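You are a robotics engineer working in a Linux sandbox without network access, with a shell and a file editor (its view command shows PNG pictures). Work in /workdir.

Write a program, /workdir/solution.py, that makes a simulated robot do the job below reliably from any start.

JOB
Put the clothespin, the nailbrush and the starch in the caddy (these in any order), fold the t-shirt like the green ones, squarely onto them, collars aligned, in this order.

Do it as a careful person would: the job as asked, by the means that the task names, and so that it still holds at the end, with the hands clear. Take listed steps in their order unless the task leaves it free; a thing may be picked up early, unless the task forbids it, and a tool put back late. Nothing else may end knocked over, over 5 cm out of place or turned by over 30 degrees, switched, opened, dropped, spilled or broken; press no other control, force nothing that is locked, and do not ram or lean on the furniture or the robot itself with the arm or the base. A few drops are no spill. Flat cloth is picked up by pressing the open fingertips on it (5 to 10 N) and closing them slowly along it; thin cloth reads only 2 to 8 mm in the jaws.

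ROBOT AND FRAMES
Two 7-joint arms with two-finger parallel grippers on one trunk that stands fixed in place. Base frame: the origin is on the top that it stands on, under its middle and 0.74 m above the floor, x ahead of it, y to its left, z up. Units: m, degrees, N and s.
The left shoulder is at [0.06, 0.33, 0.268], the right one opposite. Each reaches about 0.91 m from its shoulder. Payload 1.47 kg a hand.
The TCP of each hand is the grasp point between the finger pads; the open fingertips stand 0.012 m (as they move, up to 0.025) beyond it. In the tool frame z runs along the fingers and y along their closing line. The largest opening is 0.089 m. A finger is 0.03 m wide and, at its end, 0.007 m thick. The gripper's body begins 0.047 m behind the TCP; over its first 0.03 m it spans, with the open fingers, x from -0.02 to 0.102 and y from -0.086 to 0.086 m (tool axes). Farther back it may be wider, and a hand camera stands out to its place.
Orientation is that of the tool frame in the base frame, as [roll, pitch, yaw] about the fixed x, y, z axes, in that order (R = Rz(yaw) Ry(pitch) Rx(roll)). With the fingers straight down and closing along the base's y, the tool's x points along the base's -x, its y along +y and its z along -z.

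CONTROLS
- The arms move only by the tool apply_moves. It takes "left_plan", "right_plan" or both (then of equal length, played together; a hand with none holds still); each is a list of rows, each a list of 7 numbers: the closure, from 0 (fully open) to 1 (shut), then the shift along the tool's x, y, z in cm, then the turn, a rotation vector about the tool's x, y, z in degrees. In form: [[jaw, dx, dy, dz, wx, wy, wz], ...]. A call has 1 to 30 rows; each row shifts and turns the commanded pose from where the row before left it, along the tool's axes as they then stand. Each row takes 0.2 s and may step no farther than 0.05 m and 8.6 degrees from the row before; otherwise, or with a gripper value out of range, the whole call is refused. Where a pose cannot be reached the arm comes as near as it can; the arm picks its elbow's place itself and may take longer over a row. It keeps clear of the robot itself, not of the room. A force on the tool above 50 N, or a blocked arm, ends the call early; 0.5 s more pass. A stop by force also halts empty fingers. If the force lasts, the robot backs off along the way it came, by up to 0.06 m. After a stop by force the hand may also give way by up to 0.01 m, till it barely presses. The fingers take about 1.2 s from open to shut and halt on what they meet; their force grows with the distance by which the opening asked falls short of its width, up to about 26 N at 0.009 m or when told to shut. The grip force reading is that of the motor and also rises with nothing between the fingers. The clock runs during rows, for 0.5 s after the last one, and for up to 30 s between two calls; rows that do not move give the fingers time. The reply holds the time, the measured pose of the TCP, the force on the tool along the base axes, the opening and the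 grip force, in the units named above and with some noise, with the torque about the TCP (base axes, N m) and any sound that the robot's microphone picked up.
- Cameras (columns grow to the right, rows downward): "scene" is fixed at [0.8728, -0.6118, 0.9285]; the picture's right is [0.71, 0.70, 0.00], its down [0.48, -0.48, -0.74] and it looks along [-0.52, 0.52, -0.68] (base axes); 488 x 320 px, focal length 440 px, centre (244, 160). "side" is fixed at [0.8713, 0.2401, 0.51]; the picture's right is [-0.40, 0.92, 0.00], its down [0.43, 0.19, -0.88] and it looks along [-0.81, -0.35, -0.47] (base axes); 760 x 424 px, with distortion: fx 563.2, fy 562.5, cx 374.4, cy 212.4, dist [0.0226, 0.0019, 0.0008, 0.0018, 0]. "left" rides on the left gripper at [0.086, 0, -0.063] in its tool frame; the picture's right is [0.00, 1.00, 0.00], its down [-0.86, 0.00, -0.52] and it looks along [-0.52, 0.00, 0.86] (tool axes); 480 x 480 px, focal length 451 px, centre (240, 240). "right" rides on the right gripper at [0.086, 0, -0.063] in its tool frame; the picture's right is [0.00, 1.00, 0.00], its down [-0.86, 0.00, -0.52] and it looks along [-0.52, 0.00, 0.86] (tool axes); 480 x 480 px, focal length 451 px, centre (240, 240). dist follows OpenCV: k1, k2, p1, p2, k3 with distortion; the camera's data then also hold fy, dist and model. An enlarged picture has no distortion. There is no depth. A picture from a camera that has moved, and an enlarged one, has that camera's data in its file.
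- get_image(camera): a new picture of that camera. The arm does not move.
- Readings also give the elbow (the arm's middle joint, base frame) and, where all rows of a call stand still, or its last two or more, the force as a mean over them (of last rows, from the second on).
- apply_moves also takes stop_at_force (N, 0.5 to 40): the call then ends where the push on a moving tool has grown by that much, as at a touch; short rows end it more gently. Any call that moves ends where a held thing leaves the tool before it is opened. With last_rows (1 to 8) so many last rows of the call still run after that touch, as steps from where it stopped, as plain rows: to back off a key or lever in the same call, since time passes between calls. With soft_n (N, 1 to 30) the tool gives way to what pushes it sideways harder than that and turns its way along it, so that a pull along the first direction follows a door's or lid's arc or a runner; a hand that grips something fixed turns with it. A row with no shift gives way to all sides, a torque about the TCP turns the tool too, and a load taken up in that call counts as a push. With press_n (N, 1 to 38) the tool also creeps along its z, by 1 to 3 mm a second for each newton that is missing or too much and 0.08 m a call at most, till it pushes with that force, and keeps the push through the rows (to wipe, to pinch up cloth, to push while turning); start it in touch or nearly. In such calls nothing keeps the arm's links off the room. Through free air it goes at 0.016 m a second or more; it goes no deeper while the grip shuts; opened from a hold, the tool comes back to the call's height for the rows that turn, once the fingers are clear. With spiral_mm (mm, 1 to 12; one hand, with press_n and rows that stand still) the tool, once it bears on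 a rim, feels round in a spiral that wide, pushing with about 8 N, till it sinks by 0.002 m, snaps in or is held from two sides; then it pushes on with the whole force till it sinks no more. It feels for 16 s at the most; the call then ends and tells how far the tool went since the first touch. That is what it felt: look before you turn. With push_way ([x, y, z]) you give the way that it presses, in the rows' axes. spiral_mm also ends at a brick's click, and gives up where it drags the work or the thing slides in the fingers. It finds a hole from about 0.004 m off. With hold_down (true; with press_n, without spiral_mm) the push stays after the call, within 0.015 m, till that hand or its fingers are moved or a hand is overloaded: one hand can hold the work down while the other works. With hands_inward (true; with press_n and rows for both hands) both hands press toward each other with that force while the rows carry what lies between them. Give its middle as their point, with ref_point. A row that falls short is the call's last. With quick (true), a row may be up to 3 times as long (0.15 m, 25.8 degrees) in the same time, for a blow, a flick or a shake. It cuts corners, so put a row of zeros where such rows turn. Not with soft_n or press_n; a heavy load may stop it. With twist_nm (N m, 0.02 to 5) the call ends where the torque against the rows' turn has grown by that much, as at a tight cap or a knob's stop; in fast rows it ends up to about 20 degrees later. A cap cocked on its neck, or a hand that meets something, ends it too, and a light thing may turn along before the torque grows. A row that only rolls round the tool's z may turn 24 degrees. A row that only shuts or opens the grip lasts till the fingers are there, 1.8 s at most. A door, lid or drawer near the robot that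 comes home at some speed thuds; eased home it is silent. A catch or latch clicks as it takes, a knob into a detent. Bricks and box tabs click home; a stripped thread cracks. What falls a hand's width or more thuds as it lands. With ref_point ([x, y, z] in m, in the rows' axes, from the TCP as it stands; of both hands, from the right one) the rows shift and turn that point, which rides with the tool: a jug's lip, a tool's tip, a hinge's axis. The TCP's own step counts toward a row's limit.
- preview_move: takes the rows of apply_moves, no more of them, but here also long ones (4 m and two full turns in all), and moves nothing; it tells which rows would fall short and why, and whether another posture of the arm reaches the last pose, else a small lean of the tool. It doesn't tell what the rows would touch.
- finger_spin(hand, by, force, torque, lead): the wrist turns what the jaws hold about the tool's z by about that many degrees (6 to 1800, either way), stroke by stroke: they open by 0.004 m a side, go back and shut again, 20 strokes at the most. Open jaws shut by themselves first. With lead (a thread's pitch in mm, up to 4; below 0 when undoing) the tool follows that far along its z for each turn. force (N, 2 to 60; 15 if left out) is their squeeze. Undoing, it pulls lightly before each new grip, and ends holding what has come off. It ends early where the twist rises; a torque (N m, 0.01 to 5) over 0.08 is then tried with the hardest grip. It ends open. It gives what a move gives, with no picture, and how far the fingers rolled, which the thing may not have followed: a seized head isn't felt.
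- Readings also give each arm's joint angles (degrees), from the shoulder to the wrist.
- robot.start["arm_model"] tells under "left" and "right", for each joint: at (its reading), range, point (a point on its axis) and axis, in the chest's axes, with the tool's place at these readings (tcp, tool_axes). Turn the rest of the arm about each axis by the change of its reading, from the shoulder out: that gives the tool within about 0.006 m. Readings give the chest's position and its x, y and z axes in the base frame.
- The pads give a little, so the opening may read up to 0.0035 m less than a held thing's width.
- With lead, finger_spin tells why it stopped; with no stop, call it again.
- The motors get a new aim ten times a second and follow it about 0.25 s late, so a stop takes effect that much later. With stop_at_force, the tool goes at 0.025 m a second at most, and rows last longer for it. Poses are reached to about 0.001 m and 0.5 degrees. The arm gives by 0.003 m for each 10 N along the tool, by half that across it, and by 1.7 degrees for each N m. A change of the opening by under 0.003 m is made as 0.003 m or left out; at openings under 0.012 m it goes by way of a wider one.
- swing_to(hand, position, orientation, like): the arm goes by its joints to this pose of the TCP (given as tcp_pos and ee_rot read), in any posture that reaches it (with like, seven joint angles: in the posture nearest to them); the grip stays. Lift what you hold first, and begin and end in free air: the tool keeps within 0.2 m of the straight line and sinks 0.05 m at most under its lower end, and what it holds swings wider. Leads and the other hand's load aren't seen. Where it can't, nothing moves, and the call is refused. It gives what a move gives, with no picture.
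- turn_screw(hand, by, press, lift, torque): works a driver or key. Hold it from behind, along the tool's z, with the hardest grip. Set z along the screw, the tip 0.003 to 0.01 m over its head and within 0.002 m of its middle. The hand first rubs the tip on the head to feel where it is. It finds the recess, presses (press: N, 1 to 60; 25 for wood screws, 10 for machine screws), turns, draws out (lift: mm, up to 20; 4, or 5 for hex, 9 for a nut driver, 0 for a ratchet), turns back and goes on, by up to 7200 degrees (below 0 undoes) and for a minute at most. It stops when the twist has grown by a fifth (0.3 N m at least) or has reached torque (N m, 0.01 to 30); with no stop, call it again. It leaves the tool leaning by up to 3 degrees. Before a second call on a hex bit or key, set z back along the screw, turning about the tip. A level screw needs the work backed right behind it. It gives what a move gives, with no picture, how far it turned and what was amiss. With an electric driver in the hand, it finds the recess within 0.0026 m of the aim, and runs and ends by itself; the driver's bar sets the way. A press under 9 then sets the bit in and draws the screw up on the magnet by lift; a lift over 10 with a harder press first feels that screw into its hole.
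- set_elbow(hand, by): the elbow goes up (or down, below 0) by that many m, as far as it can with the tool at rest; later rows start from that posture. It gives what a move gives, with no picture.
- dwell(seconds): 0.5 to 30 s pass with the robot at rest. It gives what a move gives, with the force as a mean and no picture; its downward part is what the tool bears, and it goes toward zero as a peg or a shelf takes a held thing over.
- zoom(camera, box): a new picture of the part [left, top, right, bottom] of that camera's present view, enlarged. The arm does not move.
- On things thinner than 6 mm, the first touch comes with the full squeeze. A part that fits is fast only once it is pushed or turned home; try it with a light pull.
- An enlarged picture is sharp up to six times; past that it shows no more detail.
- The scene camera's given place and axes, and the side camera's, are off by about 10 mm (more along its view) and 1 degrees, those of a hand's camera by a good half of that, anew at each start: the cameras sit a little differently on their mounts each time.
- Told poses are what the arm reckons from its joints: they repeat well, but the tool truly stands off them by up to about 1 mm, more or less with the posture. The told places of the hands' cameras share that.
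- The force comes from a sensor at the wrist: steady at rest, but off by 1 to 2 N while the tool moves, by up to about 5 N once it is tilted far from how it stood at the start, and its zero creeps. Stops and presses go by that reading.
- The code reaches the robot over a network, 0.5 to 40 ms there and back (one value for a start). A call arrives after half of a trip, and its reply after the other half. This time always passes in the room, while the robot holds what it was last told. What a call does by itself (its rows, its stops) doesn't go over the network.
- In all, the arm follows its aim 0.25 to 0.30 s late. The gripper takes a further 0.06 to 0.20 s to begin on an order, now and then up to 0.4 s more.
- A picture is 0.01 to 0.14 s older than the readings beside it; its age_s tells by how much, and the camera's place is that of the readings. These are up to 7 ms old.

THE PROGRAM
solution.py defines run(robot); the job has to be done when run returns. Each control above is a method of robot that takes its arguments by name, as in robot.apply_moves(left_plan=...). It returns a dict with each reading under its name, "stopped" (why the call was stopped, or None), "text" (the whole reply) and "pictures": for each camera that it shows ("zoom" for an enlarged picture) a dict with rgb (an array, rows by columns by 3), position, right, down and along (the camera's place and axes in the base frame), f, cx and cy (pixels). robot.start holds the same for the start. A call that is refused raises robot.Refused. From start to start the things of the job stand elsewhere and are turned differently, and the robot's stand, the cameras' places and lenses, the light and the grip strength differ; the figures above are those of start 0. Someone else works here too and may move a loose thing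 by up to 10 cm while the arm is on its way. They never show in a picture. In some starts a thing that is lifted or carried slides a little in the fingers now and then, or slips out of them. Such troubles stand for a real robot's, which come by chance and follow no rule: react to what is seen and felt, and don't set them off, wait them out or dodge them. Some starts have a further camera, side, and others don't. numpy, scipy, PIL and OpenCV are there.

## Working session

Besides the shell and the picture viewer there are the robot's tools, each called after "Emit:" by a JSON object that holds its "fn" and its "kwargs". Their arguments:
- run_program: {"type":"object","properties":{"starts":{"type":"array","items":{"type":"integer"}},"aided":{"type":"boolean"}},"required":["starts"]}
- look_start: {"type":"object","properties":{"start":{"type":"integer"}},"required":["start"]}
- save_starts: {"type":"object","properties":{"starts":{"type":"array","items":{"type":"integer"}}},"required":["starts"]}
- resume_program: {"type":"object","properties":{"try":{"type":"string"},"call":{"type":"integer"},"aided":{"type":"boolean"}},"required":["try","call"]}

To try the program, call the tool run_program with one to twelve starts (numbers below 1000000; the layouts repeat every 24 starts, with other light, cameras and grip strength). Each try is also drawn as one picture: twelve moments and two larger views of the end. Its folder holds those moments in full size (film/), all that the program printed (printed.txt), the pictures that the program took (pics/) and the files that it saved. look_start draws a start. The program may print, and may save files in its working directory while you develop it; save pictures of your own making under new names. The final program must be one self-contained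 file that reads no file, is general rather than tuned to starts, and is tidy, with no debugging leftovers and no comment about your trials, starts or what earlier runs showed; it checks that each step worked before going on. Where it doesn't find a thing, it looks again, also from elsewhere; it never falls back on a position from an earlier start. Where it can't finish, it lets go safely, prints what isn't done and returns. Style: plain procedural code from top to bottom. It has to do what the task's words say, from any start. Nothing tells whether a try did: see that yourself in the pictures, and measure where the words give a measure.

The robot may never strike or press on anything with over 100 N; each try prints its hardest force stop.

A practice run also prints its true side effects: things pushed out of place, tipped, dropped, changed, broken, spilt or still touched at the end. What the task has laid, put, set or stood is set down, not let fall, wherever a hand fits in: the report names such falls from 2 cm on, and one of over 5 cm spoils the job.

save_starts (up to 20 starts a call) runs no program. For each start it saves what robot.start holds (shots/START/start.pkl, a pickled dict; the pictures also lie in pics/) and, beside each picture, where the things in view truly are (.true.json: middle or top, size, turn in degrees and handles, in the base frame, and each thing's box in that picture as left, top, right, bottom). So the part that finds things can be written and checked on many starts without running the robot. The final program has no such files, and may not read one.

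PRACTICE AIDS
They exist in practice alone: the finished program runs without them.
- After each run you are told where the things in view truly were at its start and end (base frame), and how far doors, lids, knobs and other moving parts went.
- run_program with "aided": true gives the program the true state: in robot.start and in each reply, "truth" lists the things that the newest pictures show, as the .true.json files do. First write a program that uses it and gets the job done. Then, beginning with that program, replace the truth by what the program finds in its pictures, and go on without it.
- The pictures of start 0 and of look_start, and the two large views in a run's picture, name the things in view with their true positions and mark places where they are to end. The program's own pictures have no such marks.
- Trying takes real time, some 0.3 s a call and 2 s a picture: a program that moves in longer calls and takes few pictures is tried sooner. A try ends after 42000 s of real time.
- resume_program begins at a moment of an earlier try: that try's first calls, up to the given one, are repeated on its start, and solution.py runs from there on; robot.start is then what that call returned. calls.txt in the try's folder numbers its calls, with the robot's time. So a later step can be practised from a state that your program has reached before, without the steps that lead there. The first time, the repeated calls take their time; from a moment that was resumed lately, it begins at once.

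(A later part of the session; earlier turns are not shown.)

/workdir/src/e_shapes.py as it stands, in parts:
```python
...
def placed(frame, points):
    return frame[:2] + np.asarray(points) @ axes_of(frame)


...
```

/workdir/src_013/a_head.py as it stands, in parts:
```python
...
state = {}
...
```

```bash
cd /workdir && cat src/f_cloth.py
```

```text
# ---------------------------------------------------------------- handling cloth

JAWS = 0.034  # the opening for a pinch
INSET = 0.014  # a pinch's middle lies this far inside the cloth's edge


def holding(hand):
    return state["opening"][hand] == 0 and opening_of(hand) > 0.0005


def clear_of_things(point):
    """True where the fingers have room beside the caddy, the pile and the robot."""
    obstacles = [footprint(state["caddy"], "caddy"), footprint(state["pile"], "pile"), *robot_footprints()]
    return all(depth_in(obstacle, point) < -0.03 for obstacle in obstacles)


def pinch(poses, force=6):
    """Come down on the cloth from above, press the open fingertips on it and close them."""
    tips = [pose[:3] + TIP * fingers_of(pose) for pose in poses.values()]
    if not all(tip[2] > 0.045 or clear_of_things(tip) for tip in tips):
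        raise NotDone("there is no room for the fingers")
    for hand in sorted(HANDS, key=lambda hand: hand in poses):
        if hand in poses:
            travel(hand, changed(poses[hand], 0.11))
        elif not holding(hand):
            park(hand)
    carry(poses)
    plans = {hand + "_plan": [[1 - pose[6] / MAX_OPENING] + [0] * 6] * 2 + [[1] + [0] * 6] for hand, pose in poses.items()}
    state["readings"] = state["robot"].apply_moves(**plans, press_n=force)
    state["opening"].update({hand: 0 for hand in poses})
    report(state["readings"], list(poses), 3)  # DEV
    if not all(map(holding, poses)):
        release(poses)
        raise NotDone("a pinch missed the cloth")


def release(hands, shift=(0, 0)):
    """Open the fingers a little and draw them back out of the cloth."""
    if not hands:
        return
    opened = {hand: changed(pose_now(hand), opening=max(0.026, opening_of(hand) + 0.018)) for hand in hands}
    back = {hand: changed(pose, 0.03, shift=shift - 0.03 * fingers_of(pose)[:2])
            for hand, pose in opened.items()}
    move(opened, back, {hand: changed(pose, 0.08) for hand, pose in back.items()})


def put_down():
    """Lower what cloth the hands hold onto the working place, and let go."""
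    hands = [hand for hand in HANDS if holding(hand)]
    for hand in HANDS:
        if hand not in hands:
            move({hand: changed(pose_now(hand), 0.06, max(0.026, state["opening"][hand]))})
            park(hand)
    if hands and max(tips_now(hand)[2] for hand in hands) > 0.04:
        for along, across, z in ((0.3, 0.04, 0.45), (0.2, -0.1 if len(hands) == 1 else 0.02, 0.06)):
            shift = placed(state["work"], (along, across)) - np.mean([tips_now(hand)[:2] for hand in hands], axis=0)
            move({hand: pose_at(hand, tips_now(hand)[:2] + shift, z, pose_now(hand)[3], 0, pose_now(hand)[4:6])
                  for hand in hands})
    release(hands)


def fetch_shirt(outline):
    """Bring the shirt to the working place with the left hand, from the pile or from wherever it lies."""
    spots = [(corner + outline.mean(0)) / 2 for corner in evenly(outline, 0.02)]
    point = max(spots, key=lambda spot: depth_in(outline, spot))
    try:
        pinch({LEFT: pinch_pose(LEFT, point, 0.075, wound(LEFT, point, 240), 0.05)})
        carry({LEFT: pose_at(LEFT, point, 0.45, pose_now(LEFT)[3], 0)}, step=0.07)
    except NotDone as mishap:
        log("NOTDONE", mishap)  # DEV
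        pass
    put_down()


def abreast(frame, along, z, span, lean=0):
    """Poses of both shut hands side by side across a frame, their cameras turned inward."""
    apart = np.clip(250 * (0.25 - span), 0, 20)
    return {hand: pose_at(hand, placed(frame, (along, side * span / 2)), z, frame[2] + 180 - 90 * side, 0,
                          (lean, -side * apart) @ axes_of(frame))
            for hand, side in zip(HANDS, (1, -1))}


def tension():
    pull = np.subtract(state["readings"]["right_ft_force"], state["readings"]["left_ft_force"])
    return pull @ unit(tips_now(LEFT) - tips_now(RIGHT)) / 2


def stretch(frame, along, z, span, most):
    """Part the hands until the cloth between them is taut. Gives the span at which it just is."""
    slack = tension()
    while span < most:
        span = min(span + 0.03, most)
        carry(abreast(frame, along, z, span))
        if tension() > slack + 0.9:
            return span - 0.015
    return span


def overview():
    """A view from high above the working place, and the shirt's outline in it."""
    work = state["work"]
    if tips_now(LEFT)[0] > tips_now(RIGHT)[0] + 0.1:
        travel(LEFT, changed(pose_now(LEFT), shift=(0, max(0, 0.25 - tips_now(LEFT)[1]))))
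    park(RIGHT)
    for across in (0.03, 0.3, -0.1):
        travel(LEFT, eye_pose(LEFT, placed(work, (0.24, across)), 0.66, work[2] + 90))
        view = look(LEFT)
        t = truth(); log("truth", t and (t["own_corners"], t["neck"], t["lies_open"], t["top_z"]))  # DEV
        if shirt_outline(view) is not None:
            return view, shirt_outline(view)
    raise NotDone("the t-shirt is not to be seen")


# ---------------------------------------------------------------- spreading the shirt

def trailing_cuff(view, low, way):
    """Where to pinch the end of a hanging shirt that trails on the table: the cuff lies on the print's side."""
    outline, across = shirt_outline(view), -left_of(way)
    if outline is None or ((outline - low) @ way).max() < 0.03:
        raise NotDone("no end of the shirt trails on the table")
    tail, bias = evenly(outline, 0.002), 0.6
    marks = [patch for colour in ("teal", "sun") for patch in outlines(view, view["masks"][colour], 0.004)
             if depth_in(outline, patch.mean(0)) > -0.005]
    if marks:
        mark = np.average([patch.mean(0) for patch in marks], axis=0, weights=list(map(area_of, marks)))
        sides = (tail - mark)[np.abs((tail - mark) @ way) < 0.006] @ across
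        bias = -1.3 if sides.min() + sides.max() > 0.02 else bias
    bias = V.pop("bias", bias)  # DEV
    tail = tail[(tail - low) @ way > 0.8 * min(0.1, ((tail - low) @ way).max())]
    tip = tail[np.argmax(tail @ (way + bias * across))]
    t = truth(); log("tail", tip.round(3), bias, t and t["own_corners"])  # DEV
    return tip + 0.016 * inward_at(outline, tip)[0]


def lay_between_hands(*lift):
    """Lift the shirt with both hands, stretch it and draw it onto the table toward the robot."""
    work = state["work"]
    carry(*lift, abreast(work, 0.39, 0.38, 0.31), step=0.08)
    span = stretch(work, 0.39, 0.38, 0.31, 0.5)
    log("span", span)  # DEV
    carry(*(abreast(work, along, z, min(span, most)) for along, z, most in
            ((0.33, 0.29, 0.5), (0.19, 0.17, 0.37), (0.08, 0.07, 0.32), (0.035, 0.016, 0.28))))
    release(HANDS)


def lay_by_ends(outline, corner):
    """Hang the shirt by a corner and take its other end too. If these are the cuffs, that bares the hem."""
    work, inward = state["work"], inward_at(outline, corner)[0]
    point = corner + 0.016 * inward
    pinch({RIGHT: pinch_pose(RIGHT, point, 0.01, wound(RIGHT, point, angle_of(-inward)), JAWS)})
    top, middle, low = placed(work, [(0.26, 0.13), (0.255, 0.05), (0.245, -0.13)])
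    way, yaw = unit(top - low), work[2] + 270
    carry({RIGHT: changed(pose_now(RIGHT), 0.15)}, {RIGHT: pose_at(RIGHT, top, 0.54, yaw, 0)}, step=0.1)
    carry({RIGHT: pose_at(RIGHT, middle, 0.43, yaw, 0)},
          {RIGHT: pose_at(RIGHT, low, 0.24, yaw, 0, 15 * way), LEFT: eye_pose(LEFT, top - 0.04 * way, 0.5, work[2] + 90)})
    point = trailing_cuff(look(LEFT), low, way)
    short = max(0, 0.17 - distance(point, low))
    carry({RIGHT: pose_at(RIGHT, low - short * way, 0.24 - short, yaw, 0, 25 * way)})
    pinch({LEFT: pinch_pose(LEFT, point, 0.008, angle_of(point - low + 0.1 * way), JAWS)})
    lay_between_hands({LEFT: changed(pose_now(LEFT), 0.12, shift=0.04 * way)})


def lay_by_cuffs(outline, cuffs):
    """Take both cuffs where they lie, and lay the shirt down with its hem bare."""
    right, left = (cuff + 0.016 * inward_at(outline, cuff)[0] for cuff in sorted(cuffs, key=lambda cuff: cuff[1]))
    yaw = angle_of(left - right)
    pinch({LEFT: pinch_pose(LEFT, left, 0.01, yaw, JAWS), RIGHT: pinch_pose(RIGHT, right, 0.01, yaw + 180, JAWS)})
    lay_between_hands({hand: changed(pose_now(hand), 0.12) for hand in HANDS})


def lay_by_hem(outline, hem):
    """Hang the shirt by the hem's corners and draw it onto the table toward the robot, the collar trailing."""
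    work, along = state["work"], unit(hem[1] - hem[0])
    covered = [distance(*hem) < 0.285 and inward_at(outline, end)[1] > 0.41 for end in hem]
    ends = [last_inside(outline, end + side * (0.018 + 0.027 * hidden) * along + 0.02 * left_of(along), -left_of(along))
            + 0.012 * left_of(along) for end, side, hidden in zip(hem, (1, -1), covered)]
    right, left = sorted(ends, key=lambda point: in_frame(work, point)[1])
    span = distance(left, right)
    taken = np.append((left + right) / 2, (angle_of(left - right) + 90 - work[2]) % 360 - 180 + work[2])
    apart = np.clip(250 * (0.25 - span), 0, 20)
    pinch({LEFT: pinch_pose(LEFT, left, 0.006, taken[2] + 90, JAWS, -apart),
           RIGHT: pinch_pose(RIGHT, right, 0.006, taken[2] + 270, JAWS, -apart)})
    hung = np.append(placed(work, (0.555, 0)), work[2])
    carry(*(abreast(taken + (hung - taken) * share, 0, z, span)
            for share, z in ((0, 0.08), (0.25, 0.24), (0.6, 0.4), (1, 0.46))), step=0.07)
    if span < 0.262:
        span = stretch(hung, 0, 0.46, span, 0.278)
    carry(*(abreast(work, along, z, span, lean) for along, z, lean in
            ((0.505, 0.37, 0), (0.338, 0.22, 0), (0.15, 0.08, 5), (0.06, 0.03, 10), (0.02, 0.014, 10))))
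    release(HANDS, -0.012 * direction(work[2]))


def flat_frame(outline):
    """The shirt's frame if its body lies spread out at the working place, else None, and whether all of it does."""
    frame, gap = fit_frame(outline, FLAT, state["work"])
    body = covered_share(outline, frame, (0.035, 0.35), (-0.135, 0.135))
    collar = covered_share(outline, frame, (0.35, 0.39), (-0.07, 0.07))
    shoulders = min(covered_share(outline, frame, (0.28, 0.345), (0.11 * side, 0.165 * side)) for side in (1, -1))
    log("flat", frame.round(3), "work", state["work"].round(3), "gap", round(gap, 4), "body", round(body, 2), "collar", round(collar, 2), "shoulders", round(shoulders, 2), neck_of(outline, frame))  # DEV
    if distance(frame, state["work"]) > 0.06 or abs(frame[2] - state["work"][2]) > 15 or body < 0.92 or collar < 0.7:
        return None, False
    neck = neck_of(outline, frame)
    return toward(on_near_end(outline, frame), neck), neck is not None and body > 0.97 and shoulders > 0.85


def corner_to_hang_by(view, outline, failures, face_up_frame):
    """The corner for the right hand, or None. After failures it is also tried with the shirt's other end."""
    if face_up_frame is not None:
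        return min(outline, key=lambda point: distance(point, placed(face_up_frame, FLAT[13])))
    favourite = placed(state["work"], (0.03, 0.16)) if failures % 3 == 2 else None
    corners = [corner for corner in free_corners(view, outline, favourite)
               if clear_of_things(corner) and distance(corner, SHOULDER[RIGHT]) < 0.71]
    return corners[failures // 3 % len(corners)] if corners else None


def hem_to_lay_by(view, outline, frame):
    """The ends of the hem as its stitches show them, or else as the spread body does, or None."""
    hem = find_hem(view, outline)
    if hem is None and frame is not None:
        return [last_inside(outline, placed(frame, (0.06, 0.13 * side)), direction(frame[2] + 180 - 25 * side))
                for side in (1, -1)]
    return hem


def spread_shirt():
    """Lay the shirt out flat and face down at the working place. Gives its frame and outline."""
    holds = []
    for _ in range(14):
        tag(f"o{len(holds)}")  # DEV
        view, outline = overview()
        frame, all_out = flat_frame(outline)
        face_up = frame is not None and shows_print(view)
        if all_out and not face_up:
            return frame, outline
        if time.time() - state["t0"] > V["limit"]: raise SystemExit  # DEV
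        hem = None if face_up or holds[-2:] == ["hem", "hem"] else hem_to_lay_by(view, outline, frame)
        cuffs = None if face_up or "cuffs" in holds[-2:] and holds[-1] != "ends" else find_cuffs(view, outline)
        holds.append("hem" if hem else "cuffs" if cuffs else "ends")
        tag(f"{holds[-1]}{len(holds) - 1}")  # DEV
        try:
            if hem:
                lay_by_hem(outline, hem)
            elif cuffs:
                lay_by_cuffs(outline, cuffs)
            else:
                corner = corner_to_hang_by(view, outline, holds.count("ends") - 1, frame if face_up else None)
                if corner is None:
                    fetch_shirt(outline)
                else:
                    lay_by_ends(outline, corner)
        except NotDone as mishap:
            log("NOTDONE", mishap)  # DEV
            put_down()
    raise NotDone("the t-shirt does not come to lie flat")


# ---------------------------------------------------------------- folding

def fold_over(poses, landings, end_height, turns=(0, 0)):
    """Pinch the cloth with the hands in these poses and carry it on arcs to their landing points."""
    try:
        pinch(poses)
        legs = [{} for _ in range(7)]
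        for hand, turn in zip(poses, turns):
            point, pose = tips_now(hand)[:2], pose_now(hand)
            way, radius = unit(landings[hand] - point), distance(point, landings[hand]) / 2
            for leg, share in zip(legs, np.linspace(0, 1, 8)[1:]):
                z = 0.008 + (end_height - 0.008) * share + 0.72 * radius * np.sin(np.pi * share)
                leg[hand] = pose_at(hand, point + radius * (1 - np.cos(np.pi * share)) * way, z, pose[3] + turn * share,
                                    0, pose[4:6] - share * (25 + pose[4:6] @ way) * way)
        carry(*legs)
    except NotDone as mishap:
        log("NOTDONE", mishap)  # DEV
        pass
    release([hand for hand in poses if state["opening"][hand] == 0])


def fold_side(outline, frame, side):
    """Fold a side of the face-down shirt in, farther at the hem, whose flap will give. Gives the new outline."""
    far, near = HANDS[::side]
    for _ in range(4):
        local = in_frame(frame, outline) * (1, side)
        sleeve = local[np.argmax(local[:, 1] - (local[:, 0] < 0.22))]
        hem = in_frame(frame, last_inside(outline, placed(frame, (0.05, 0)), side * axes_of(frame)[1])) * (1, side)
        crease = 0.098 - 0.003 * side - np.clip(0.17 * (0.245 - sleeve[1]), 0, 0.009)
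        arcs = {near: (hem - (0, INSET), (0.06, 2 * 0.082 - hem[1] + INSET)),
                far: (sleeve - (0, 0.017), (sleeve[0], 2 * crease - sleeve[1] + 0.017))}
        log("side", side, "hem", hem.round(3), "sleeve", sleeve.round(3), "crease", round(crease, 3))  # DEV
        arcs = {hand: placed(frame, np.array(arc) * (1, side)) for hand, arc in arcs.items() if arc[0][1] > 0.103}
        if not arcs:
            return outline
        fold_over({hand: pinch_pose(hand, arc[0], 0.006, frame[2] + 180, JAWS) for hand, arc in arcs.items()},
                  {hand: arc[1] for hand, arc in arcs.items()}, 0.016)
        outline = overview()[1]
        if covered_share(outline, frame, (0.04, 0.36), (-0.055, 0.055)) < 0.95:
            raise NotDone("the t-shirt has slipped out of shape")
        local = in_frame(toward(frame, neck_of(outline, frame)), evenly(outline, 0.002))  # DEV
        bins = [local[np.abs(local[:, 0] - s) < 0.02, 1] for s in np.arange(0.03, 0.4, 0.04)]  # DEV
        log("strip", toward(frame, neck_of(outline, frame)).round(3), "s", local[:, 0].min().round(3), local[:, 0].max().round(3), [(int(b.min() * 1000), int(b.max() * 1000)) for b in bins if len(b)])  # DEV
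    raise NotDone("a side of the t-shirt does not stay folded in")


def fold_across(outline, frame):
    """Fold the hem's end of the strip over toward the collar. Gives the outline that it then has."""
    for _ in range(3):
        local, poses, landings = in_frame(frame, outline), {}, {}
        for hand, side in zip(HANDS, (1, -1)):
            inward = direction(-45 * side)
            point = local[np.argmin(local @ inward)] + 0.019 * inward
            poses[hand] = pinch_pose(hand, placed(frame, point), 0.008, frame[2] + 180 + 52 * side, JAWS, 15)
            landings[hand] = placed(frame, (2 * (local[:, 0].max() - 0.237) - point[0], point[1]))
            log("corner", point.round(3))  # DEV
        fold_over(poses, landings, 0.022, (35, -35))
        outline = shirt_outline(overview()[0], 0.01)
        _, length, width = box_along(outline, direction(frame[2]))
        log("bundle", round(length, 3), round(width, 3), round(area_of(outline) / length / width, 3))  # DEV
        if length < 0.38:
            break
    if not (0.19 < length < 0.24 and 0.165 < width < 0.205 and area_of(outline) > 0.82 * length * width):
        raise NotDone("the folded t-shirt is not of the pile's size")
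    return outline


def fold_shirt():
    """Spread and fold the shirt at the working place. Gives its frame, on the spine, and its outline."""
    frame, outline = spread_shirt()
    for side in (1, -1):
        tag(f"side{(3 - side) // 2}")  # DEV
        outline = fold_side(outline, frame, side)
        neck = neck_of(outline, frame)
        if neck is None:
            raise NotDone("the collar does not show")
        frame = toward(frame, neck)
    tag("cross")  # DEV
    frame = toward(on_near_end(outline, frame), neck)
    outline = fold_across(outline, frame)
    return toward(on_near_end(outline, frame), neck), outline
```

```bash
cd /workdir && cat src/g_pile.py src/h_run.py; cat m13.py mock1.py build.sh
```

```text
# ---------------------------------------------------------------- onto the pile

PILE_TOP = 0.042
PUSH_JAWS = 0.07


def follow_pile(near, covered):
    """Find the pile again close to a point, with the shirt on it or without. Gives the view."""
    view = look_down(LEFT, near, 0.5)
    mask = view["masks"]["pile"] | (shirt_mask(view) if covered else 0)
    patches = [patch for patch in outlines(view, mask, SIZE["pile"][2], bridge=0.016) if area_of(patch) > 0.025]
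    if not patches:
        look_at_pile(PILE_LOOKOUTS)
        return view
    outline, before = min(patches, key=lambda patch: distance(patch.mean(0), near)), state["pile"]["frame"][2]
    angle = before + (angle_of(tightest_axis(outline)) - before + 45) % 90 - 45
    middle = box_along(outline, direction(angle))[0]
    state["pile"] = dict(middle=middle, axis=direction(angle), frame=np.append(middle - 0.109 * direction(angle), angle))
    log("pile now", middle.round(3), round(angle, 1), "aim", np.round(near, 3), state.get("greens"))  # DEV
    return view


def push_pose(middle, facing, depth, slant, flip, tilt):
    """The left hand's pose with both fingertips against a side of the pile, or None where it has no such pose."""
    point = middle - direction(facing + slant) * (depth / 2 + 0.017) / np.cos(np.radians(slant))
    cramped = np.clip(0.225 - distance(point, SHOULDER[LEFT]), 0, 0.03) * unit(point - SHOULDER[LEFT])
    point = point + 0.5 * (cramped @ direction(facing + 90)) * direction(facing + 90)
    yaw, lean = wound(LEFT, point, facing + flip), tilt * direction(facing) - 200 * cramped
    try:
        pose = pose_at(LEFT, point, -0.002, yaw, PUSH_JAWS, lean, leeway=6)
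    except NotDone:
        return None
    rise = np.abs(direction(yaw - angle_of(pose[4:6]))) @ (0.015, 0.042) * np.sin(np.radians(np.hypot(*pose[4:6])))
    return changed(pose, rise) if 15 < yaw - bearing(LEFT, point) < 345 else None


def next_push(target, heading, obstacles, tilt, failed):
    """The first of a few straight pushes that take the pile to the target: its kind, its poses and the pile's shift."""
    pile = state["pile"]
    rim = evenly(footprint(pile, "pile"), 0.015) - pile["middle"]
    steered = pile["frame"][2] + np.clip((heading - pile["frame"][2] + 180) % 360 - 180, -6, 6) - 2

    def crowding(middle):
        return max(0.06 - depth_in(state["table"], middle),
                   *(depths_in(obstacle, rim + middle).max() + 0.02 for obstacle in obstacles))

    allowed, order = max(0.0, crowding(pile["middle"])) + 0.002, itertools.count()
    queue, seen = [(0.0, 0, 0.0, pile["middle"], None)], set()
    while queue and len(seen) < 300:
        _, _, cost, middle, first = heapq.heappop(queue)
        if first and distance(middle, target) <= 0.018:
            return first
        if tuple(middle // 0.035) in seen:
            continue
        seen.add(tuple(middle // 0.035))
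        for side, slant, flip in itertools.product(range(4), (0, -7, 7, -15, 15), (0, 180)):
            facing, poses = steered + 90 * side, []
            for length in np.arange(-0.03, 0.42, 0.015):
                shift = length * direction(facing + slant)
                poses.append(push_pose(middle + shift, facing, SIZE["pile"][side % 2], slant, flip, tilt))
                if poses[-1] is None or length > 0.01 and crowding(middle + shift) > allowed:
                    break
                if length > 0.01:
                    spent = cost + 1 + 0.005 * abs(slant) + length + (0 if first else 0.7 * failed.count((side, flip)))
                    spent += 20 * max(0, 0.21 - distance(poses[0], SHOULDER[LEFT]))
                    left = distance(middle + shift, target)
                    heapq.heappush(queue, (spent + (left > 0.018) + 2 * left, next(order), spent, middle + shift,
                                           first or ((side, flip), poses[:], shift)))
    raise NotDone("there is no way to push the pile")


def push(poses, way):
    """Bring the fingers down beside the pile and go through the poses. True if nothing stopped them."""
    if not travel(LEFT, changed(poses[0], 0.13)):
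        return False
    move({LEFT: changed(poses[0], 0.05)})
    move({LEFT: poses[0]}, stop_at_force=6)
    raised = pose_now(LEFT)[2] - poses[0][2]
    pushed = raised < 0.012 and move(*({LEFT: changed(pose, raised * (raised > 0.002))} for pose in poses[1:]))
    move({LEFT: changed(pose_now(LEFT), 0.004, shift=-0.025 * way)})
    return pushed


def push_pile(target, heading, bundle=None):
    """Slide the pile over the table to the target, past the folded shirt or else with the shirt on it."""
    covered, failed = bundle is None, []
    obstacles = robot_footprints() + ([] if covered else [bundle])
    for _ in range(8):
        if distance(state["pile"]["middle"], target) < 0.027:
            return
        t0 = time.time()  # DEV
        kind, poses, shift = next_push(target, heading, obstacles, 18 if covered else 0, failed)
        log("push", shift.round(3), round((angle_of(shift) - state["pile"]["frame"][2]) % 360), round(time.time() - t0, 1))  # DEV
        if not push(poses, unit(shift)):
            failed.append(kind)
        follow_pile(state["pile"]["middle"] + shift, covered)
    raise NotDone("the pile does not slide to its place")


def spine_poses(frame, z, lean=0):
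    """Poses of both shut hands close together across a frame, leaning apart."""
    return {hand: pose_at(hand, placed(frame, (0, across)), z, frame[2] + 270, 0, (-lean, -tilt) @ axes_of(frame))
            for hand, (across, tilt) in SPINE_GRIPS.items()}


SPINE_GRIPS = {LEFT: (0.07, 8), RIGHT: (-0.07, -12)}  # each hand's place across the shirt, and its tilt


def lay_on_pile(frame, outline):
    """Hang the folded shirt from its spine and lay it on the pile like a page, so that its front comes up."""
    pinch({hand: pinch_pose(hand, placed(frame, (0.012, across)), 0.014, frame[2] + 270, 0.044, tilt)
           for hand, (across, tilt) in SPINE_GRIPS.items()}, force=8)
    length = in_frame(frame, outline)[:, 0].max()
    hang = length - 0.034
    end = np.append(placed(state["pile"]["frame"], (0.099 + length / 2 - hang, 0)), state["pile"]["frame"][2] % 360 - 181.8)
    log("lay", frame.round(3), round(length, 3), end.round(3))  # DEV

    def shifted(start, along):
        return np.append(placed(start, (along, 0)), start[2])

    lifted, above = shifted(frame, 0.11), shifted(end, -hang - 0.005)
    carry(spine_poses(shifted(frame, 0.037), 0.08),
          *(spine_poses(lifted + (above - lifted) * share, PILE_TOP + hang + 0.04) for share in np.linspace(0, 1, 5)))
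    watch([*above[:2], 0.17], 0.2, "over")  # DEV
    carry(*(spine_poses(end + (above - end) * share, PILE_TOP + 0.016 + rise * hang, lean) for share, rise, lean in
            ((0.96, 0.85, 3), (0.72, 0.62, 11), (0.36, 0.32, 20), (0.11, 0.1, 25), (0, 0, 28))), step=0.03)
    release(HANDS)
    park(RIGHT)


def fault_on_pile():
    """What is amiss with the shirt on the pile, or None."""
    frame = state["pile"]["frame"]
    view = look_down(LEFT, state["pile"]["middle"], 0.5)
    outline = shirt_outline(view, PILE_TOP + 0.016, bridge=0.045)
    watch([*state["pile"]["middle"], 0.04], 0.17, "res")  # DEV
    if outline is None or not shows_print(view):
        return "the t-shirt's front does not show on the pile"
    local, neck = in_frame(frame, evenly(outline, 0.002)), neck_of(outline, frame)
    beyond = np.array([FOLDED.min(0) - local.min(0), local.max(0) - FOLDED.max(0)]) - (0.005, 0.002)
    sides = [side * local[(side * local[:, 1] > 0) & (np.abs(local[:, 0] - 0.1) < 0.085), 1] for side in (1, -1)]
    log("result", beyond.round(3).tolist(), "fill", round(area_of(outline) / np.prod(np.ptp(local, axis=0)), 3), "neck", neck is not None and in_frame(frame, neck).round(3), "out", [len(s) and float(round(s.max() - np.median(s), 3)) for s in sides])  # DEV
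    if max(np.abs(beyond).max(), np.abs(beyond.sum(0)).max()) > 0.024:
        return "the t-shirt's edges are off the pile's"
    if area_of(outline) < 0.8 * np.prod(np.ptp(local, axis=0)) or any(side.max() - np.median(side) > 0.017 for side in sides):
        return "the t-shirt is not square"
    if neck is None or abs(in_frame(frame, neck)[1]) > 0.022:
        return "the t-shirt's collar is not in the middle"
    return None


# ---------------------------------------------------------------- the job

def bring_pile(frame, outline):
    """Only the left hand reaches the pile where it stands, so slide it next to the folded shirt."""
    look_at_pile([state["pile"]["middle"], *PILE_LOOKOUTS])
    pile = state["pile"]
    state.setdefault("pile home", (pile["middle"], pile["frame"][2]))
    breadth = (footprint(pile, "pile") - pile["middle"])[:, 1].max()
    bundle = footprint(dict(middle=placed(frame, (0.11, 0)), axis=direction(frame[2])), "pile")
    push_pile(np.array([0.385, outline[:, 1].max() + 0.07 + breadth]), 180, bundle)


def clear_pile():
    """Take the shirt off the pile if it lies there, and slide the pile back to where it stood."""
    put_down()
    if "pile home" in state:
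        outline = overview()[1]
        for _ in range(3):
            if depths_in(footprint(state["pile"], "pile"), outline).max() < 0:
                break
            fetch_shirt(outline)
            outline = overview()[1]
        look_at_pile([state["pile"]["middle"], *PILE_LOOKOUTS])
        push_pile(*state["pile home"], evenly(cv2.convexHull(np.float32(outline))[:, 0], 0.03))


def stack_shirt():
    """Fold the shirt onto the pile, anew where it comes out badly. Gives what is amiss in the end, or None."""
    for tries_left in (2, 1, 0):
        try:
            frame, outline = fold_shirt()
            watch([*outline.mean(0), 0.02], 0.17)  # DEV
            tag("dock")  # DEV
            bring_pile(frame, outline)
            tag("lay")  # DEV
            lay_on_pile(frame, outline)
        except NotDone as mishap:
            log("NOTDONE", mishap)  # DEV
            fault = str(mishap)
        else:
            fault = fault_on_pile()
            log("fault", fault)  # DEV
            fault = "forced" if V.pop("redo", False) else None if V.get("keep") else fault  # DEV
            if fault is None or tries_left == 0:
                tag("home")  # DEV
                push_pile(*state["pile home"])
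                return fault
        tag("undo")  # DEV
        clear_pile()
    return fault


def let_go():
    """Lower whatever the hands still hold until it bears, and take them out of the way."""
    for hand in HANDS:
        if opening_of(hand) > state["opening"][hand] + 0.002:
            move({hand: changed(pose_now(hand), -tips_now(hand)[2])}, stop_at_force=5)
            release([hand])
        park(hand)


def attempt(step, *arguments):
    """Do a step. Gives what is amiss after it, or None."""
    try:
        return step(*arguments)
    except (NotDone, state["robot"].Refused) as mishap:
        log(traceback.format_exc())  # DEV
        let_go()
        return str(mishap)
    except (Exception, SystemExit):  # DEV
        log(traceback.format_exc())  # DEV
        state["stop"] = True; return "dev"  # DEV


def make_room():
    state["work"], shift = plan_room()
    log("room", state["work"].round(3), shift.round(3))  # DEV
    slide_caddy(state["caddy"]["middle"] + shift)


def run(robot):
    state.clear()
    state.update(robot=robot, readings=robot.start, opening={hand: MAX_OPENING for hand in HANDS},
                 mount={hand: np.zeros(6) for hand in HANDS}, greys={hand: np.zeros((0, 3)) for hand in HANDS})
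    variants(robot)  # DEV
    tag("survey")  # DEV
    fault = attempt(survey)
    tag("items")  # DEV
    fault = fault or attempt(fill_caddy)
    if fault:
        print(f"Not done: the caddy is not filled and the t-shirt is not folded, since {fault}.")
        return
    home = state["caddy"]["middle"]
    tag("room")  # DEV
    fault = attempt(make_room) or attempt(stack_shirt)
    if fault:
        print(f"Not done: the t-shirt does not lie neatly on the pile in its place, since {fault}.")
    tag("back")  # DEV
    if state.get("stop"): return  # DEV
    if not fault: fault_on_pile()  # DEV
    park(LEFT)
    fault = attempt(slide_caddy, home)
    if fault:
        print(f"Not done: the caddy is not back in its place, since {fault}.")
    park(RIGHT)
import sys; sys.path.insert(0,'/workdir')
from mock1 import *
PL=pickle.load(open('/workdir/places.pkl','rb'))
def hook(s):
    m=s.m; tag=m.state['tag']; W=m.state.get('work')
    def put(P,z=0.005): s.scene['yellow']=(np.array(P),z)
    s.T=[dict(name='yellow t-shirt',centre=[0,0,0],own_corners=[],neck=[0,0,0],lies_open=0,top_z=0)]
    if tag in('room','back') and 'work' in m.state and s.__dict__.get('slid')!=tag:
        s.slid=tag; s.scene['caddy']=(s.scene['caddy'][0]+s.shift*(1 if tag=='room' else -1),.042)
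        for k in('starch','nailbrush','clothespin'): s.scene.pop(k,None)
    if tag=='ends0': put(m.placed(W,[(0.2,-0.1),(0.29,-0.1),(0.3,0.0),(0.26,0.07),(0.22,0.02)]))
    if tag=='o1': put(m.placed(W,[(0.03,-0.14),(0.03,0.14),(0.2,0.17),(0.335,0.155),(0.325,-0.155),(0.2,-0.17)]))
    if tag in('o2',): put(m.placed(W+[0.005,0,2],m.FLAT))
    tp=lambda P,lo:np.c_[P[:,0],np.clip(P[:,1],-lo*np.interp(P[:,0],[0,.24],[.066,.089]),np.interp(P[:,0],[0,.24],[.066,.089]))]; F=m.evenly(m.FLAT,.004)
    if tag=='side1': put(m.placed(W+[0.005,0,2],tp(F,9)))
    if tag=='side2': put(m.placed(W+[0.005,0,2],tp(F,1)))
    if tag=='cross': put(m.placed(W+[0.005,0,2],np.clip(m.FLAT,(0.205,-.092),(1,.092))))
    if tag in('lay','home','back'): put(s.scene['pile'][0],0.05)
Robot.set_elbow=lambda s,hand,by:dict(s.r,pictures={})
def swing(s,hand,position,orientation,like):
    s.r[hand+'_joint angles']=like; s.r[hand+'_tcp_pos']=position; s.r[hand+'_ee_rot']=orientation
    if abs(like[6])>170: s.warn('swingJ7',hand,(round(like[6]),np.round(position,2)))
    return s.apply_moves(**{hand+'_plan':[[1-s.m.state['opening'][hand]/0.089,0,0,0,0,0,0]]})
Robot.swing_to=swing
for k in map(int,sys.argv[1:]):
    m,r=load(k); r.n=k; r.hook=hook; m.calibrate=lambda v:0; P=PL[k%24]; m.MOCK=1
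    m.table_outline=lambda v:np.array(P['table'],float); r.edge=P['table'][:,0].max()
    r.scene['pile']=(m.placed(P['pf'],m.FOLDED),.036)
    m.find_hem=lambda v,o:tuple(m.placed(m.state['work'],[(0.325,-0.155),(0.335,0.155)]))
    m.fill_caddy=lambda:[]; m.shows_print=lambda v:m.state['tag'] in('lay','back')
    pr=m.plan_room
    def room():
        f,r.shift=pr(); return f,r.shift
    m.plan_room=room
    bp=m.next_push
    def push(*a):
        p,sh=bp(*a); r.scene['pile']=(r.scene['pile'][0]+sh,.036); return p,sh
    m.next_push=push
    print(k,flush=True); m.run(r); sys.stdout.flush(); os.system("grep -A22 Traceback log.txt | tail -8; grep -E 'NOTDONE|^room|^fault|^corner' log.txt | cut -c1-60 | tr '\n' '|'; echo")
# kinematic mock with a drawn scene and a capsule model
import pickle,sys,os,numpy as np,cv2,importlib.util,traceback
from scipy.spatial.transform import Rotation as Rot
SH={'left':np.array([0.06,0.33,0.268]),'right':np.array([0.06,-0.33,0.268])}
def caps(h,p,R):
    z=R.apply([0,0,1]); fl=p-0.247*z; f=fl-SH[h]; u=f-(f@z)*z; w=fl-0.076*u/np.linalg.norm(u); d=w-SH[h]; D=np.linalg.norm(d)
    e=np.arcsin(d[2]/D)+np.arccos(np.clip((D*D-0.0346)/(0.595*D),-1,1)); r=d[:2]/np.linalg.norm(d[:2]); el=SH[h]+0.298*np.r_[r*np.cos(e),np.sin(e)]
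    cam=p+R.apply([0.08,0,-0.075]); y=R.apply([0,0.03,0])
    return D,el,[('base',SH[h]*[1,1,0],SH[h],0.06),('upper',SH[h],el,0.055),('fore',el,w,0.047),('wrist',w,fl,0.047),('hand',fl-0.03*z,p-0.15*z,0.045),('grip',p-0.08*z+y,p-0.08*z-y,0.035),('cam',cam,cam-0.02*z,0.025),('finger',p-0.04*z,p+0.015*z,0.015)]
def seg(a,b,c,d):
    t=np.linspace(0,1,12)[:,None]; return np.linalg.norm((a+(b-a)*t)[:,None]-(c+(d-c)*t)[None],axis=2).min()
def gap(A,B):
    return min((seg(a[1],a[2],b[1],b[2])-a[3]-b[3],a[0],b[0]) for a in A for b in B)
MASTC=[('mast',np.array([-0.03,0,0]),np.array([-0.03,0,0.09]),0.065),('pole',np.array([-0.04,0,0.09]),np.array([-0.06,0,0.8]),0.02)]
COL=dict(yellow=(205,170,45),pile=(55,125,65),caddy=(190,60,45),starch=(55,85,170),nailbrush=(170,130,85),clothespin=(225,135,160),sun=(240,90,45))
def rectp(c,yaw,a,b):
    u=np.array([np.cos(np.radians(yaw)),np.sin(np.radians(yaw))]); v=np.array([-u[1],u[0]])
    return np.array([c[:2]+i*a/2*u+j*b/2*v for i,j in((1,1),(1,-1),(-1,-1),(-1,1))])
class Robot:
    class Refused(Exception): pass
    def __init__(s,n):
        s.start=pickle.load(open(f'/workdir/shots/{n%24 if n%24<20 else 0}/start.pkl','rb')); s.L=pickle.load(open('/workdir/layouts.pkl','rb'))[n%24]
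        s.r={k:v for k,v in s.start.items() if k not in('pictures','arm_model')}; s.t=0; s.T=[]; s.note=''; s.hook=lambda r:None
        g=lambda k,d:s.L.get(k,d); c=g('caddy',dict(centre=[.285,-.185],yaw=90)); p=g('folded green t-shirt',dict(centre=[.39,.6],yaw=75))
        s.scene={'caddy':(rectp(np.array(c['centre']),c['yaw'],.135,.15),.042),'pile':(rectp(np.array(p['centre']),p['yaw'],.189,.225),.036)}
        for k in('starch','nailbrush','clothespin'): t=s.L[k]; s.scene[k]=(rectp(np.array(t['centre']),t['yaw'],*t['size'][:2]),t['size'][2]/2)
        s.scene['yellow']=(np.array(s.L['yellow t-shirt']['centre'][:2])+np.array([[.05,-.105],[.09,0],[.06,.08],[-.02,.1],[-.09,.08],[-.04,-.07]]),.01)
        s.edge=0.5; s.warned=set()
    def warn(s,*a):
        k=(s.m.state.get('tag'),)+a[:-1]
        if k not in s.warned: s.warned.add(k); print('  WARN',*k,a[-1])
    def apply_moves(s,**kw):
        hs=[h for h in SH if h+'_plan' in kw]; n=len(kw[hs[0]+'_plan']); assert 1<=n<=30 and all(len(kw[h+'_plan'])==n for h in hs); f=3 if kw.get('quick') else 1
        P={h:(np.array(s.r[h+'_tcp_pos']),Rot.from_euler('xyz',s.r[h+'_ee_rot'],degrees=True)) for h in SH}; worst=(1,)
        for i in range(n):
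            for h in hs:
                r=kw[h+'_plan'][i]; p,R=P[h]; q=s.r[h+'_joint angles']=list(s.r[h+'_joint angles'])
                assert 0<=r[0]<=1 and np.linalg.norm(r[1:4])<=5*f and np.linalg.norm(r[4:])<=8.6*f,r
                def azyaw(p,R):
                    z=R.apply([0,0,1]); l=Rot.align_vectors([z],[[0,0,-1]])[0]; x=(l.inv()*R).apply([-1,0,0]); w=p-0.247*z*0
                    return np.degrees(np.arctan2(x[1],x[0])-np.arctan2(w[1]-SH[h][1],w[0]-0.06))
                a=azyaw(p,R); p=p+R.apply(r[1:4])/100; R=R*Rot.from_rotvec(r[4:],degrees=True); P[h]=p,R
                q[6]+=((azyaw(p,R)-a+180)%360-180)*(1 if h=='left' else -1)
                if abs(q[6])>168: s.warn('J7',h,(round(q[6]),p.round(2)))
                s.r[h+'_opening']=max(0.089*(1-r[0]),0.02 if s.m.state.get('tag')=='items' else 0.004)
            C={h:caps(h,*P[h]) for h in SH}
            for h in hs:
                if C[h][0]>0.632 or C[h][0]<0.115: s.warn('D',h,(round(C[h][0],3),P[h][0].round(2)))
                if C[h][1][0]<(-0.15 if h=='left' else -0.135): s.warn('elbow',h,(C[h][1].round(2),P[h][0].round(2)))
                g=min(gap(C[h][2][3:],MASTC),gap(C[h][2][4:],C[h][2][:1]))
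                if g[0]<0.015: s.warn('near',h,g[1],g[2],(round(g[0],3),P[h][0].round(2)))
            worst=min(worst,gap(C['left'][2],C['right'][2])+(P['left'][0].round(2).tolist(),P['right'][0].round(2).tolist()))
        if worst[0]<0.03: s.warn('arms',worst[1],worst[2],(round(worst[0],3),worst[3:]))
        for h in hs: s.r[h+'_tcp_pos']=P[h][0].tolist(); s.r[h+'_ee_rot']=P[h][1].as_euler('xyz',degrees=True).tolist()
        d=P['left'][0]-P['right'][0]; F=max(0,np.linalg.norm(d)-0.34)*60*d/np.linalg.norm(d); s.r['left_ft_force']=(-F).round(1).tolist(); s.r['right_ft_force']=F.round(1).tolist()
        s.t+=0.5+0.2*n; s.r['time_s']=round(s.t,1); s.r['stopped']=None; s.r['text']=''
        return dict(s.r,pictures={})
    def get_image(s,camera):
        s.hook(s); h=camera; R=Rot.from_euler('xyz',s.r[h+'_ee_rot'],degrees=True); c=s.r[h+'_tcp_pos']+R.apply([0.086,0,-0.063]); k=np.radians(31)
        A=R.apply([[0,1,0],[-np.cos(k),0,-np.sin(k)],[-np.sin(k),0,np.cos(k)]]); im=np.zeros((480,480,3),'u1'); im[:]=(160,85,75)
        v,u=np.mgrid[:480,:480]; d=np.dstack([(u-239.5)/451,(v-239.5)/451,0*u+1])@A; xy=c[:2]+d[...,:2]*c[2]/np.maximum(-d[...,2:],1e-3)
        im[(xy[...,0]<s.edge)&(xy[...,0]>s.edge-.7)&(xy[...,1]>-.6)&(xy[...,1]<.8)]=(122,144,160)
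        for k,(poly,z) in s.scene.items():
            d=(np.c_[poly,np.full(len(poly),z)]-c)@A.T
            if d[:,2].min()>0.01: cv2.fillPoly(im,[np.int32((d[:,:2]/d[:,2:]*451+239.5)*16)],COL[k.rstrip('0123456789')],cv2.LINE_AA,4)
        return dict(pictures={h:dict(rgb=im,position=c,right=A[0],down=A[1],along=A[2],f=451.,cx=240.,cy=240.)},truth=s.T)
    def zoom(s,camera,box): return dict(pictures={},truth=s.T)
    def preview_move(s,**kw): return dict(text='fine')
    def dwell(s,seconds): s.t+=seconds; return dict(s.r,pictures={},truth=s.T)
def load(k,path='/workdir/solution.py'):
    d=f'/tmp/m_start{k}'; os.system(f'rm -rf {d}'); os.makedirs(d); os.chdir(d)
    sp=importlib.util.spec_from_file_location('sol',path); m=importlib.util.module_from_spec(sp); sp.loader.exec_module(m)
    r=Robot(k); r.m=m; return m,r
#!/bin/bash
# usage: build.sh out part...
out=$1; shift; (cd /workdir/src; cat "$@") > /workdir/$out
```

```bash
cd /workdir && cat sub.py && python3 - <<'E'
import sys; sys.path.insert(0,'/workdir')
s=open('m13.py').read()
s=s.replace("m.find_hem=lambda v,o:tuple(m.placed(m.state['work'],[(0.325,-0.155),(0.335,0.155)]))","m.find_hem=lambda v,o:None if m.state['tag']=='o0' else tuple(m.placed(m.state['work'],[(0.325,-0.155),(0.335,0.155)]))")
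s=s.replace("m.fill_caddy=lambda:[]","m.fill_caddy=lambda:None")
s=s.replace("p,sh=bp(*a); r.scene['pile']=(r.scene['pile'][0]+sh,.036); return p,sh","kd,p,sh=bp(*a); r.scene['pile']=(r.scene['pile'][0]+sh,.036); return kd,p,sh")
open('m13.py','w').write(s)
E
timeout 550 python3 m13.py 0 3
```

```text
def sub(f,a,b,n=1):
    f='/workdir/'+f; s=open(f).read(); assert a in s,(f,a); open(f,'w').write(s.replace(a,b) if n==0 else s.replace(a,b,n))
def between(f,a,b,new):
    f='/workdir/'+f; s=open(f).read(); i=s.index(a); j=s.index(b,i+1) if b else len(s); open(f,'w').write(s[:i]+new+s[j:])
0
Not done: the t-shirt does not lie neatly on the pile in its place, since the pile is not to be seen.
  swung left [-19. -10.   0. 110.   0.  80. -79.] [-19.44003482817618, -10.0, 0.0, 110.0, 0.0, 80.0, np.float64(-79.44003482817618)] 195.8  [ 0.  0.  0. -0.  0.  0.]
  swung right [ -9. -10.   0. 110.   0.  80. -99.] [-8.650994981647443, -10.0, 0.0, 110.0, 0.0, 80.0, np.float64(-98.65099498164744)] 196.5  [0. 0. 0. 0. 0. 0.]
  [back] rows 1 t 197.2 real 0 r [0.296, -0.366, 0.133] [270, 0, 0] F[3.7, 28.8, 3.1] o0.029999999999999992 g0.0 e0.08 
  [back] rows 2 t 198.1 real 0 r [0.296, -0.366, 0.053] [270, 0, 0] F[3.7, 29.1, 6.0] o0.029999999999999992 g0.0 e0.08 
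  [back] rows 1 t 198.8 real 0 r [0.296, -0.366, 0.033] [270, 0, 0] F[3.7, 29.2, 6.7] o0.029999999999999992 g0.0 e0.08 
  [back] rows 1 t 199.5 real 0 r [0.296, -0.366, 0.033] [270, 0, 0] F[3.7, 29.2, 6.7] o0.004 g0.0 e0.08 
  [back] rows 13 t 202.6 real 0 r [0.258, -0.185, 0.034] [270, 0, 0] F[4.2, 18.9, 5.6] o0.004 g0.0 e0.08 
  [back] rows 4 t 203.9 real 0 r [0.258, -0.185, 0.134] [270, 0, 0] F[4.1, 18.3, 2.5] o0.023999999999999997 g0.0 e0.08 
room [0.08  0.    0.069] [ 0.038 -0.181]|corner [0.014 0.051]|corner [ 0.015 -0.053]|fault None|
3
  WARN lay arms grip cam (np.float64(0.015), ([0.26, 0.3, 0.29], [0.3, 0.16, 0.29]))
Not done: the t-shirt does not lie neatly on the pile in its place, since the pile is not to be seen.
  File "/workdir/solution.py", line 806, in look_at_pile
    raise NotDone("the pile is not to be seen")
sol.NotDone: the pile is not to be seen

  swung left [-19. -10.   0. 110.   0.  80. -79.] [-19.44003482817618, -10.0, 0.0, 110.0, 0.0, 80.0, np.float64(-79.44003482817618)] 170.6  [ 0.  0.  0. -0.  0.  0.]
  swung right [-19. -10.   0. 110.   0.  80. -79.] [-19.44003482817618, -10.0, 0.0, 110.0, 0.0, 80.0, np.float64(-79.44003482817618)] 171.3  [ 0.  0.  0. -0. -0.  0.]
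  swung left [-19. -10.   0. 110.   0.  80. -79.] [-19.44003482817618, -10.0, 0.0, 110.0, 0.0, 80.0, np.float64(-79.44003482817618)] 172.0  [ 0.  0.  0. -0.  0.  0.]
  swung right [-19. -10.   0. 110.   0.  80. -79.] [-19.44003482817618, -10.0, 0.0, 110.0, 0.0, 80.0, np.float64(-79.44003482817618)] 172.7  [ 0.  0.  0. -0. -0.  0.]
room [ 0.083 -0.019 -3.908] [0. 0.]|NOTDONE there is no room for the fingers|corner [0.014 0.051]|corner [ 0.017 -0.054]|fault None|
```

```bash
cd /workdir && cat off.py them2.py tres.py; ls runs | tail -30; du -sh runs; df -h /workdir | tail -1
```

```text
# offline access to the program's functions
import pickle,glob,sys,numpy as np,cv2
def prog(*parts):
    ns={}; exec(''.join(open('/workdir/src/'+p).read() for p in parts),ns); ns['log']=lambda *a:None; return ns
def viewof(ns,f):
    r=pickle.load(open(f,'rb')); k,p=list(r['pictures'].items())[0]; h=k if k in('left','right') else 'left' if f.endswith('left.pkl') else 'right'
    ns['state']['mount']=r.get('mount') or {x:np.zeros(6) for x in('left','right')}
    d=f.rsplit('/',1)[0]
    if ns.get('dir')!=d: ns['dir']=d; ns['state']['greys']={x:np.zeros((0,3)) for x in('left','right')}
    v=dict(p,hand=h); v['masks']=ns['colour_masks'](h,v['rgb']); v['truth']={t['name']:t for t in r.get('truth') or []}; return v
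# hem finder vs truth on all saved overviews
import sys
from off import *
ns=prog('a_head.py','b_move.py','c_see.py','e_shapes.py'); globals().update(ns)
for f in sorted(glob.glob('runs/009_*/*_o[1-9]_left.pkl')+glob.glob('runs/01[2-9]_*/*_o[1-9]_left.pkl')):
    if ns.get('dir')!=f.rsplit('/',1)[0]:
        for g in sorted(glob.glob(f.rsplit('/',1)[0]+'/0[1-4]_*left.pkl')): viewof(ns,g)
    v=viewof(ns,f); o=shirt_outline(v); t=v['truth'].get('yellow t-shirt')
    if o is None or not t: continue
    C=np.array(t['own_corners'])[:2,:2]; h=find_hem(v,o); clean=distance(*C)>.27 and all(abs(depth_in(o,c))<.012 for c in C)
    if h is not None or clean: print(f[5:-9].replace('_start',' '),'clean' if clean else '-----',None if h is None else [round(1000*min(distance(c,p) for c in C)) for p in h],end=' | ')
#!/usr/bin/env python3
# tres.py run 'glob' : the shirt on the pile in the true pile frame (collar down), with true box
import sys
from off import *
from mont import mont
ns=prog('a_head.py','b_move.py','c_see.py','e_shapes.py'); globals().update(ns)
ims=[];N=[]; S=1100
for f in [f for p in sys.argv[2:] for f in sorted(glob.glob('runs/'+p+'.pkl'))]:
    d=f.rsplit('/',1)[0]
    for g in sorted(glob.glob(d+'/0[1-4]_*left.pkl')): viewof(ns,g)
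    v=viewof(ns,f); G=None
    for g in sorted(glob.glob(d+'/*.pkl')):
        if g>f and G and not g.endswith(('resscene.pkl','resside.pkl')): break
        t=[t for t in pickle.load(open(g,'rb')).get('truth') or [] if 'green' in t['name']]
        if t: G=max(t,key=lambda t:t['centre'][2])
    fr=np.array([*G['centre'][:2],G['yaw']+90]); t=v['truth']['yellow t-shirt']
    X,Y=np.arange(-.15,.15,1/S),np.arange(-.14,.14,1/S)
    P=placed(fr,np.dstack(np.meshgrid(X,Y,indexing='ij')).reshape(-1,2)); c,ax=camera(v); r=(np.c_[P,np.full(len(P),.058)]-c)@ax; px=np.float32(r[:,:2]/r[:,2:]*v['f']+239.5).reshape(len(X),len(Y),2)
    im=cv2.remap(v['rgb'],px,None,cv2.INTER_CUBIC)[...,::-1].copy(); q=lambda p:(int((p[1]+.14)*S),int((p[0]+.15)*S))
    cv2.rectangle(im,q((-.1145,-.0945)),q((.1145,.0945)),(255,255,255),1); cv2.line(im,q((.05,0)),q((.14,0)),(255,255,255),1)
    C=in_frame(fr,np.array(t['corners'])[:,:2]); O=in_frame(fr,np.array(t['own_corners'])[:,:2]); K=in_frame(fr,np.array([t['neck'][:2]]))[0]
    for p in C: cv2.circle(im,q(p),3,(255,0,0),-1)
    for p in O: cv2.circle(im,q(p),3,(255,0,255),-1)
    cv2.circle(im,q(K),3,(0,0,0),-1)
    o=in_frame(fr,shirt_outline(v,.058))
    print(f.split('start')[1][:-9].ljust(14),'seen',(np.r_[o.min(0),o.max(0)]*1000).round().astype(int),'corners',(C*1000).round().astype(int).tolist(),'neck',(K*1000).round(),'top',t['top_z'],'mid',(in_frame(fr,np.array([t['centre'][:2]]))[0]*1000).round())
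    ims.append(im); N.append(f.split('start')[1][:-9])
mont(ims,'view/a.png',int(sys.argv[1]),None,N)
010_start4
010_start6
010_start8
011_start24
011_start27
011_start38
012_start101
012_start126
012_start151
012_start177
012_start204
012_start231
012_start256
012_start285
012_start289
012_start312
012_start50
012_start75
013_start107
013_start133
013_start158
013_start185
013_start210
013_start235
013_start28
013_start286
013_start311
013_start356
013_start56
013_start82
3.6G	runs
/dev/vda        252G  5.9G   76G   8% /
```

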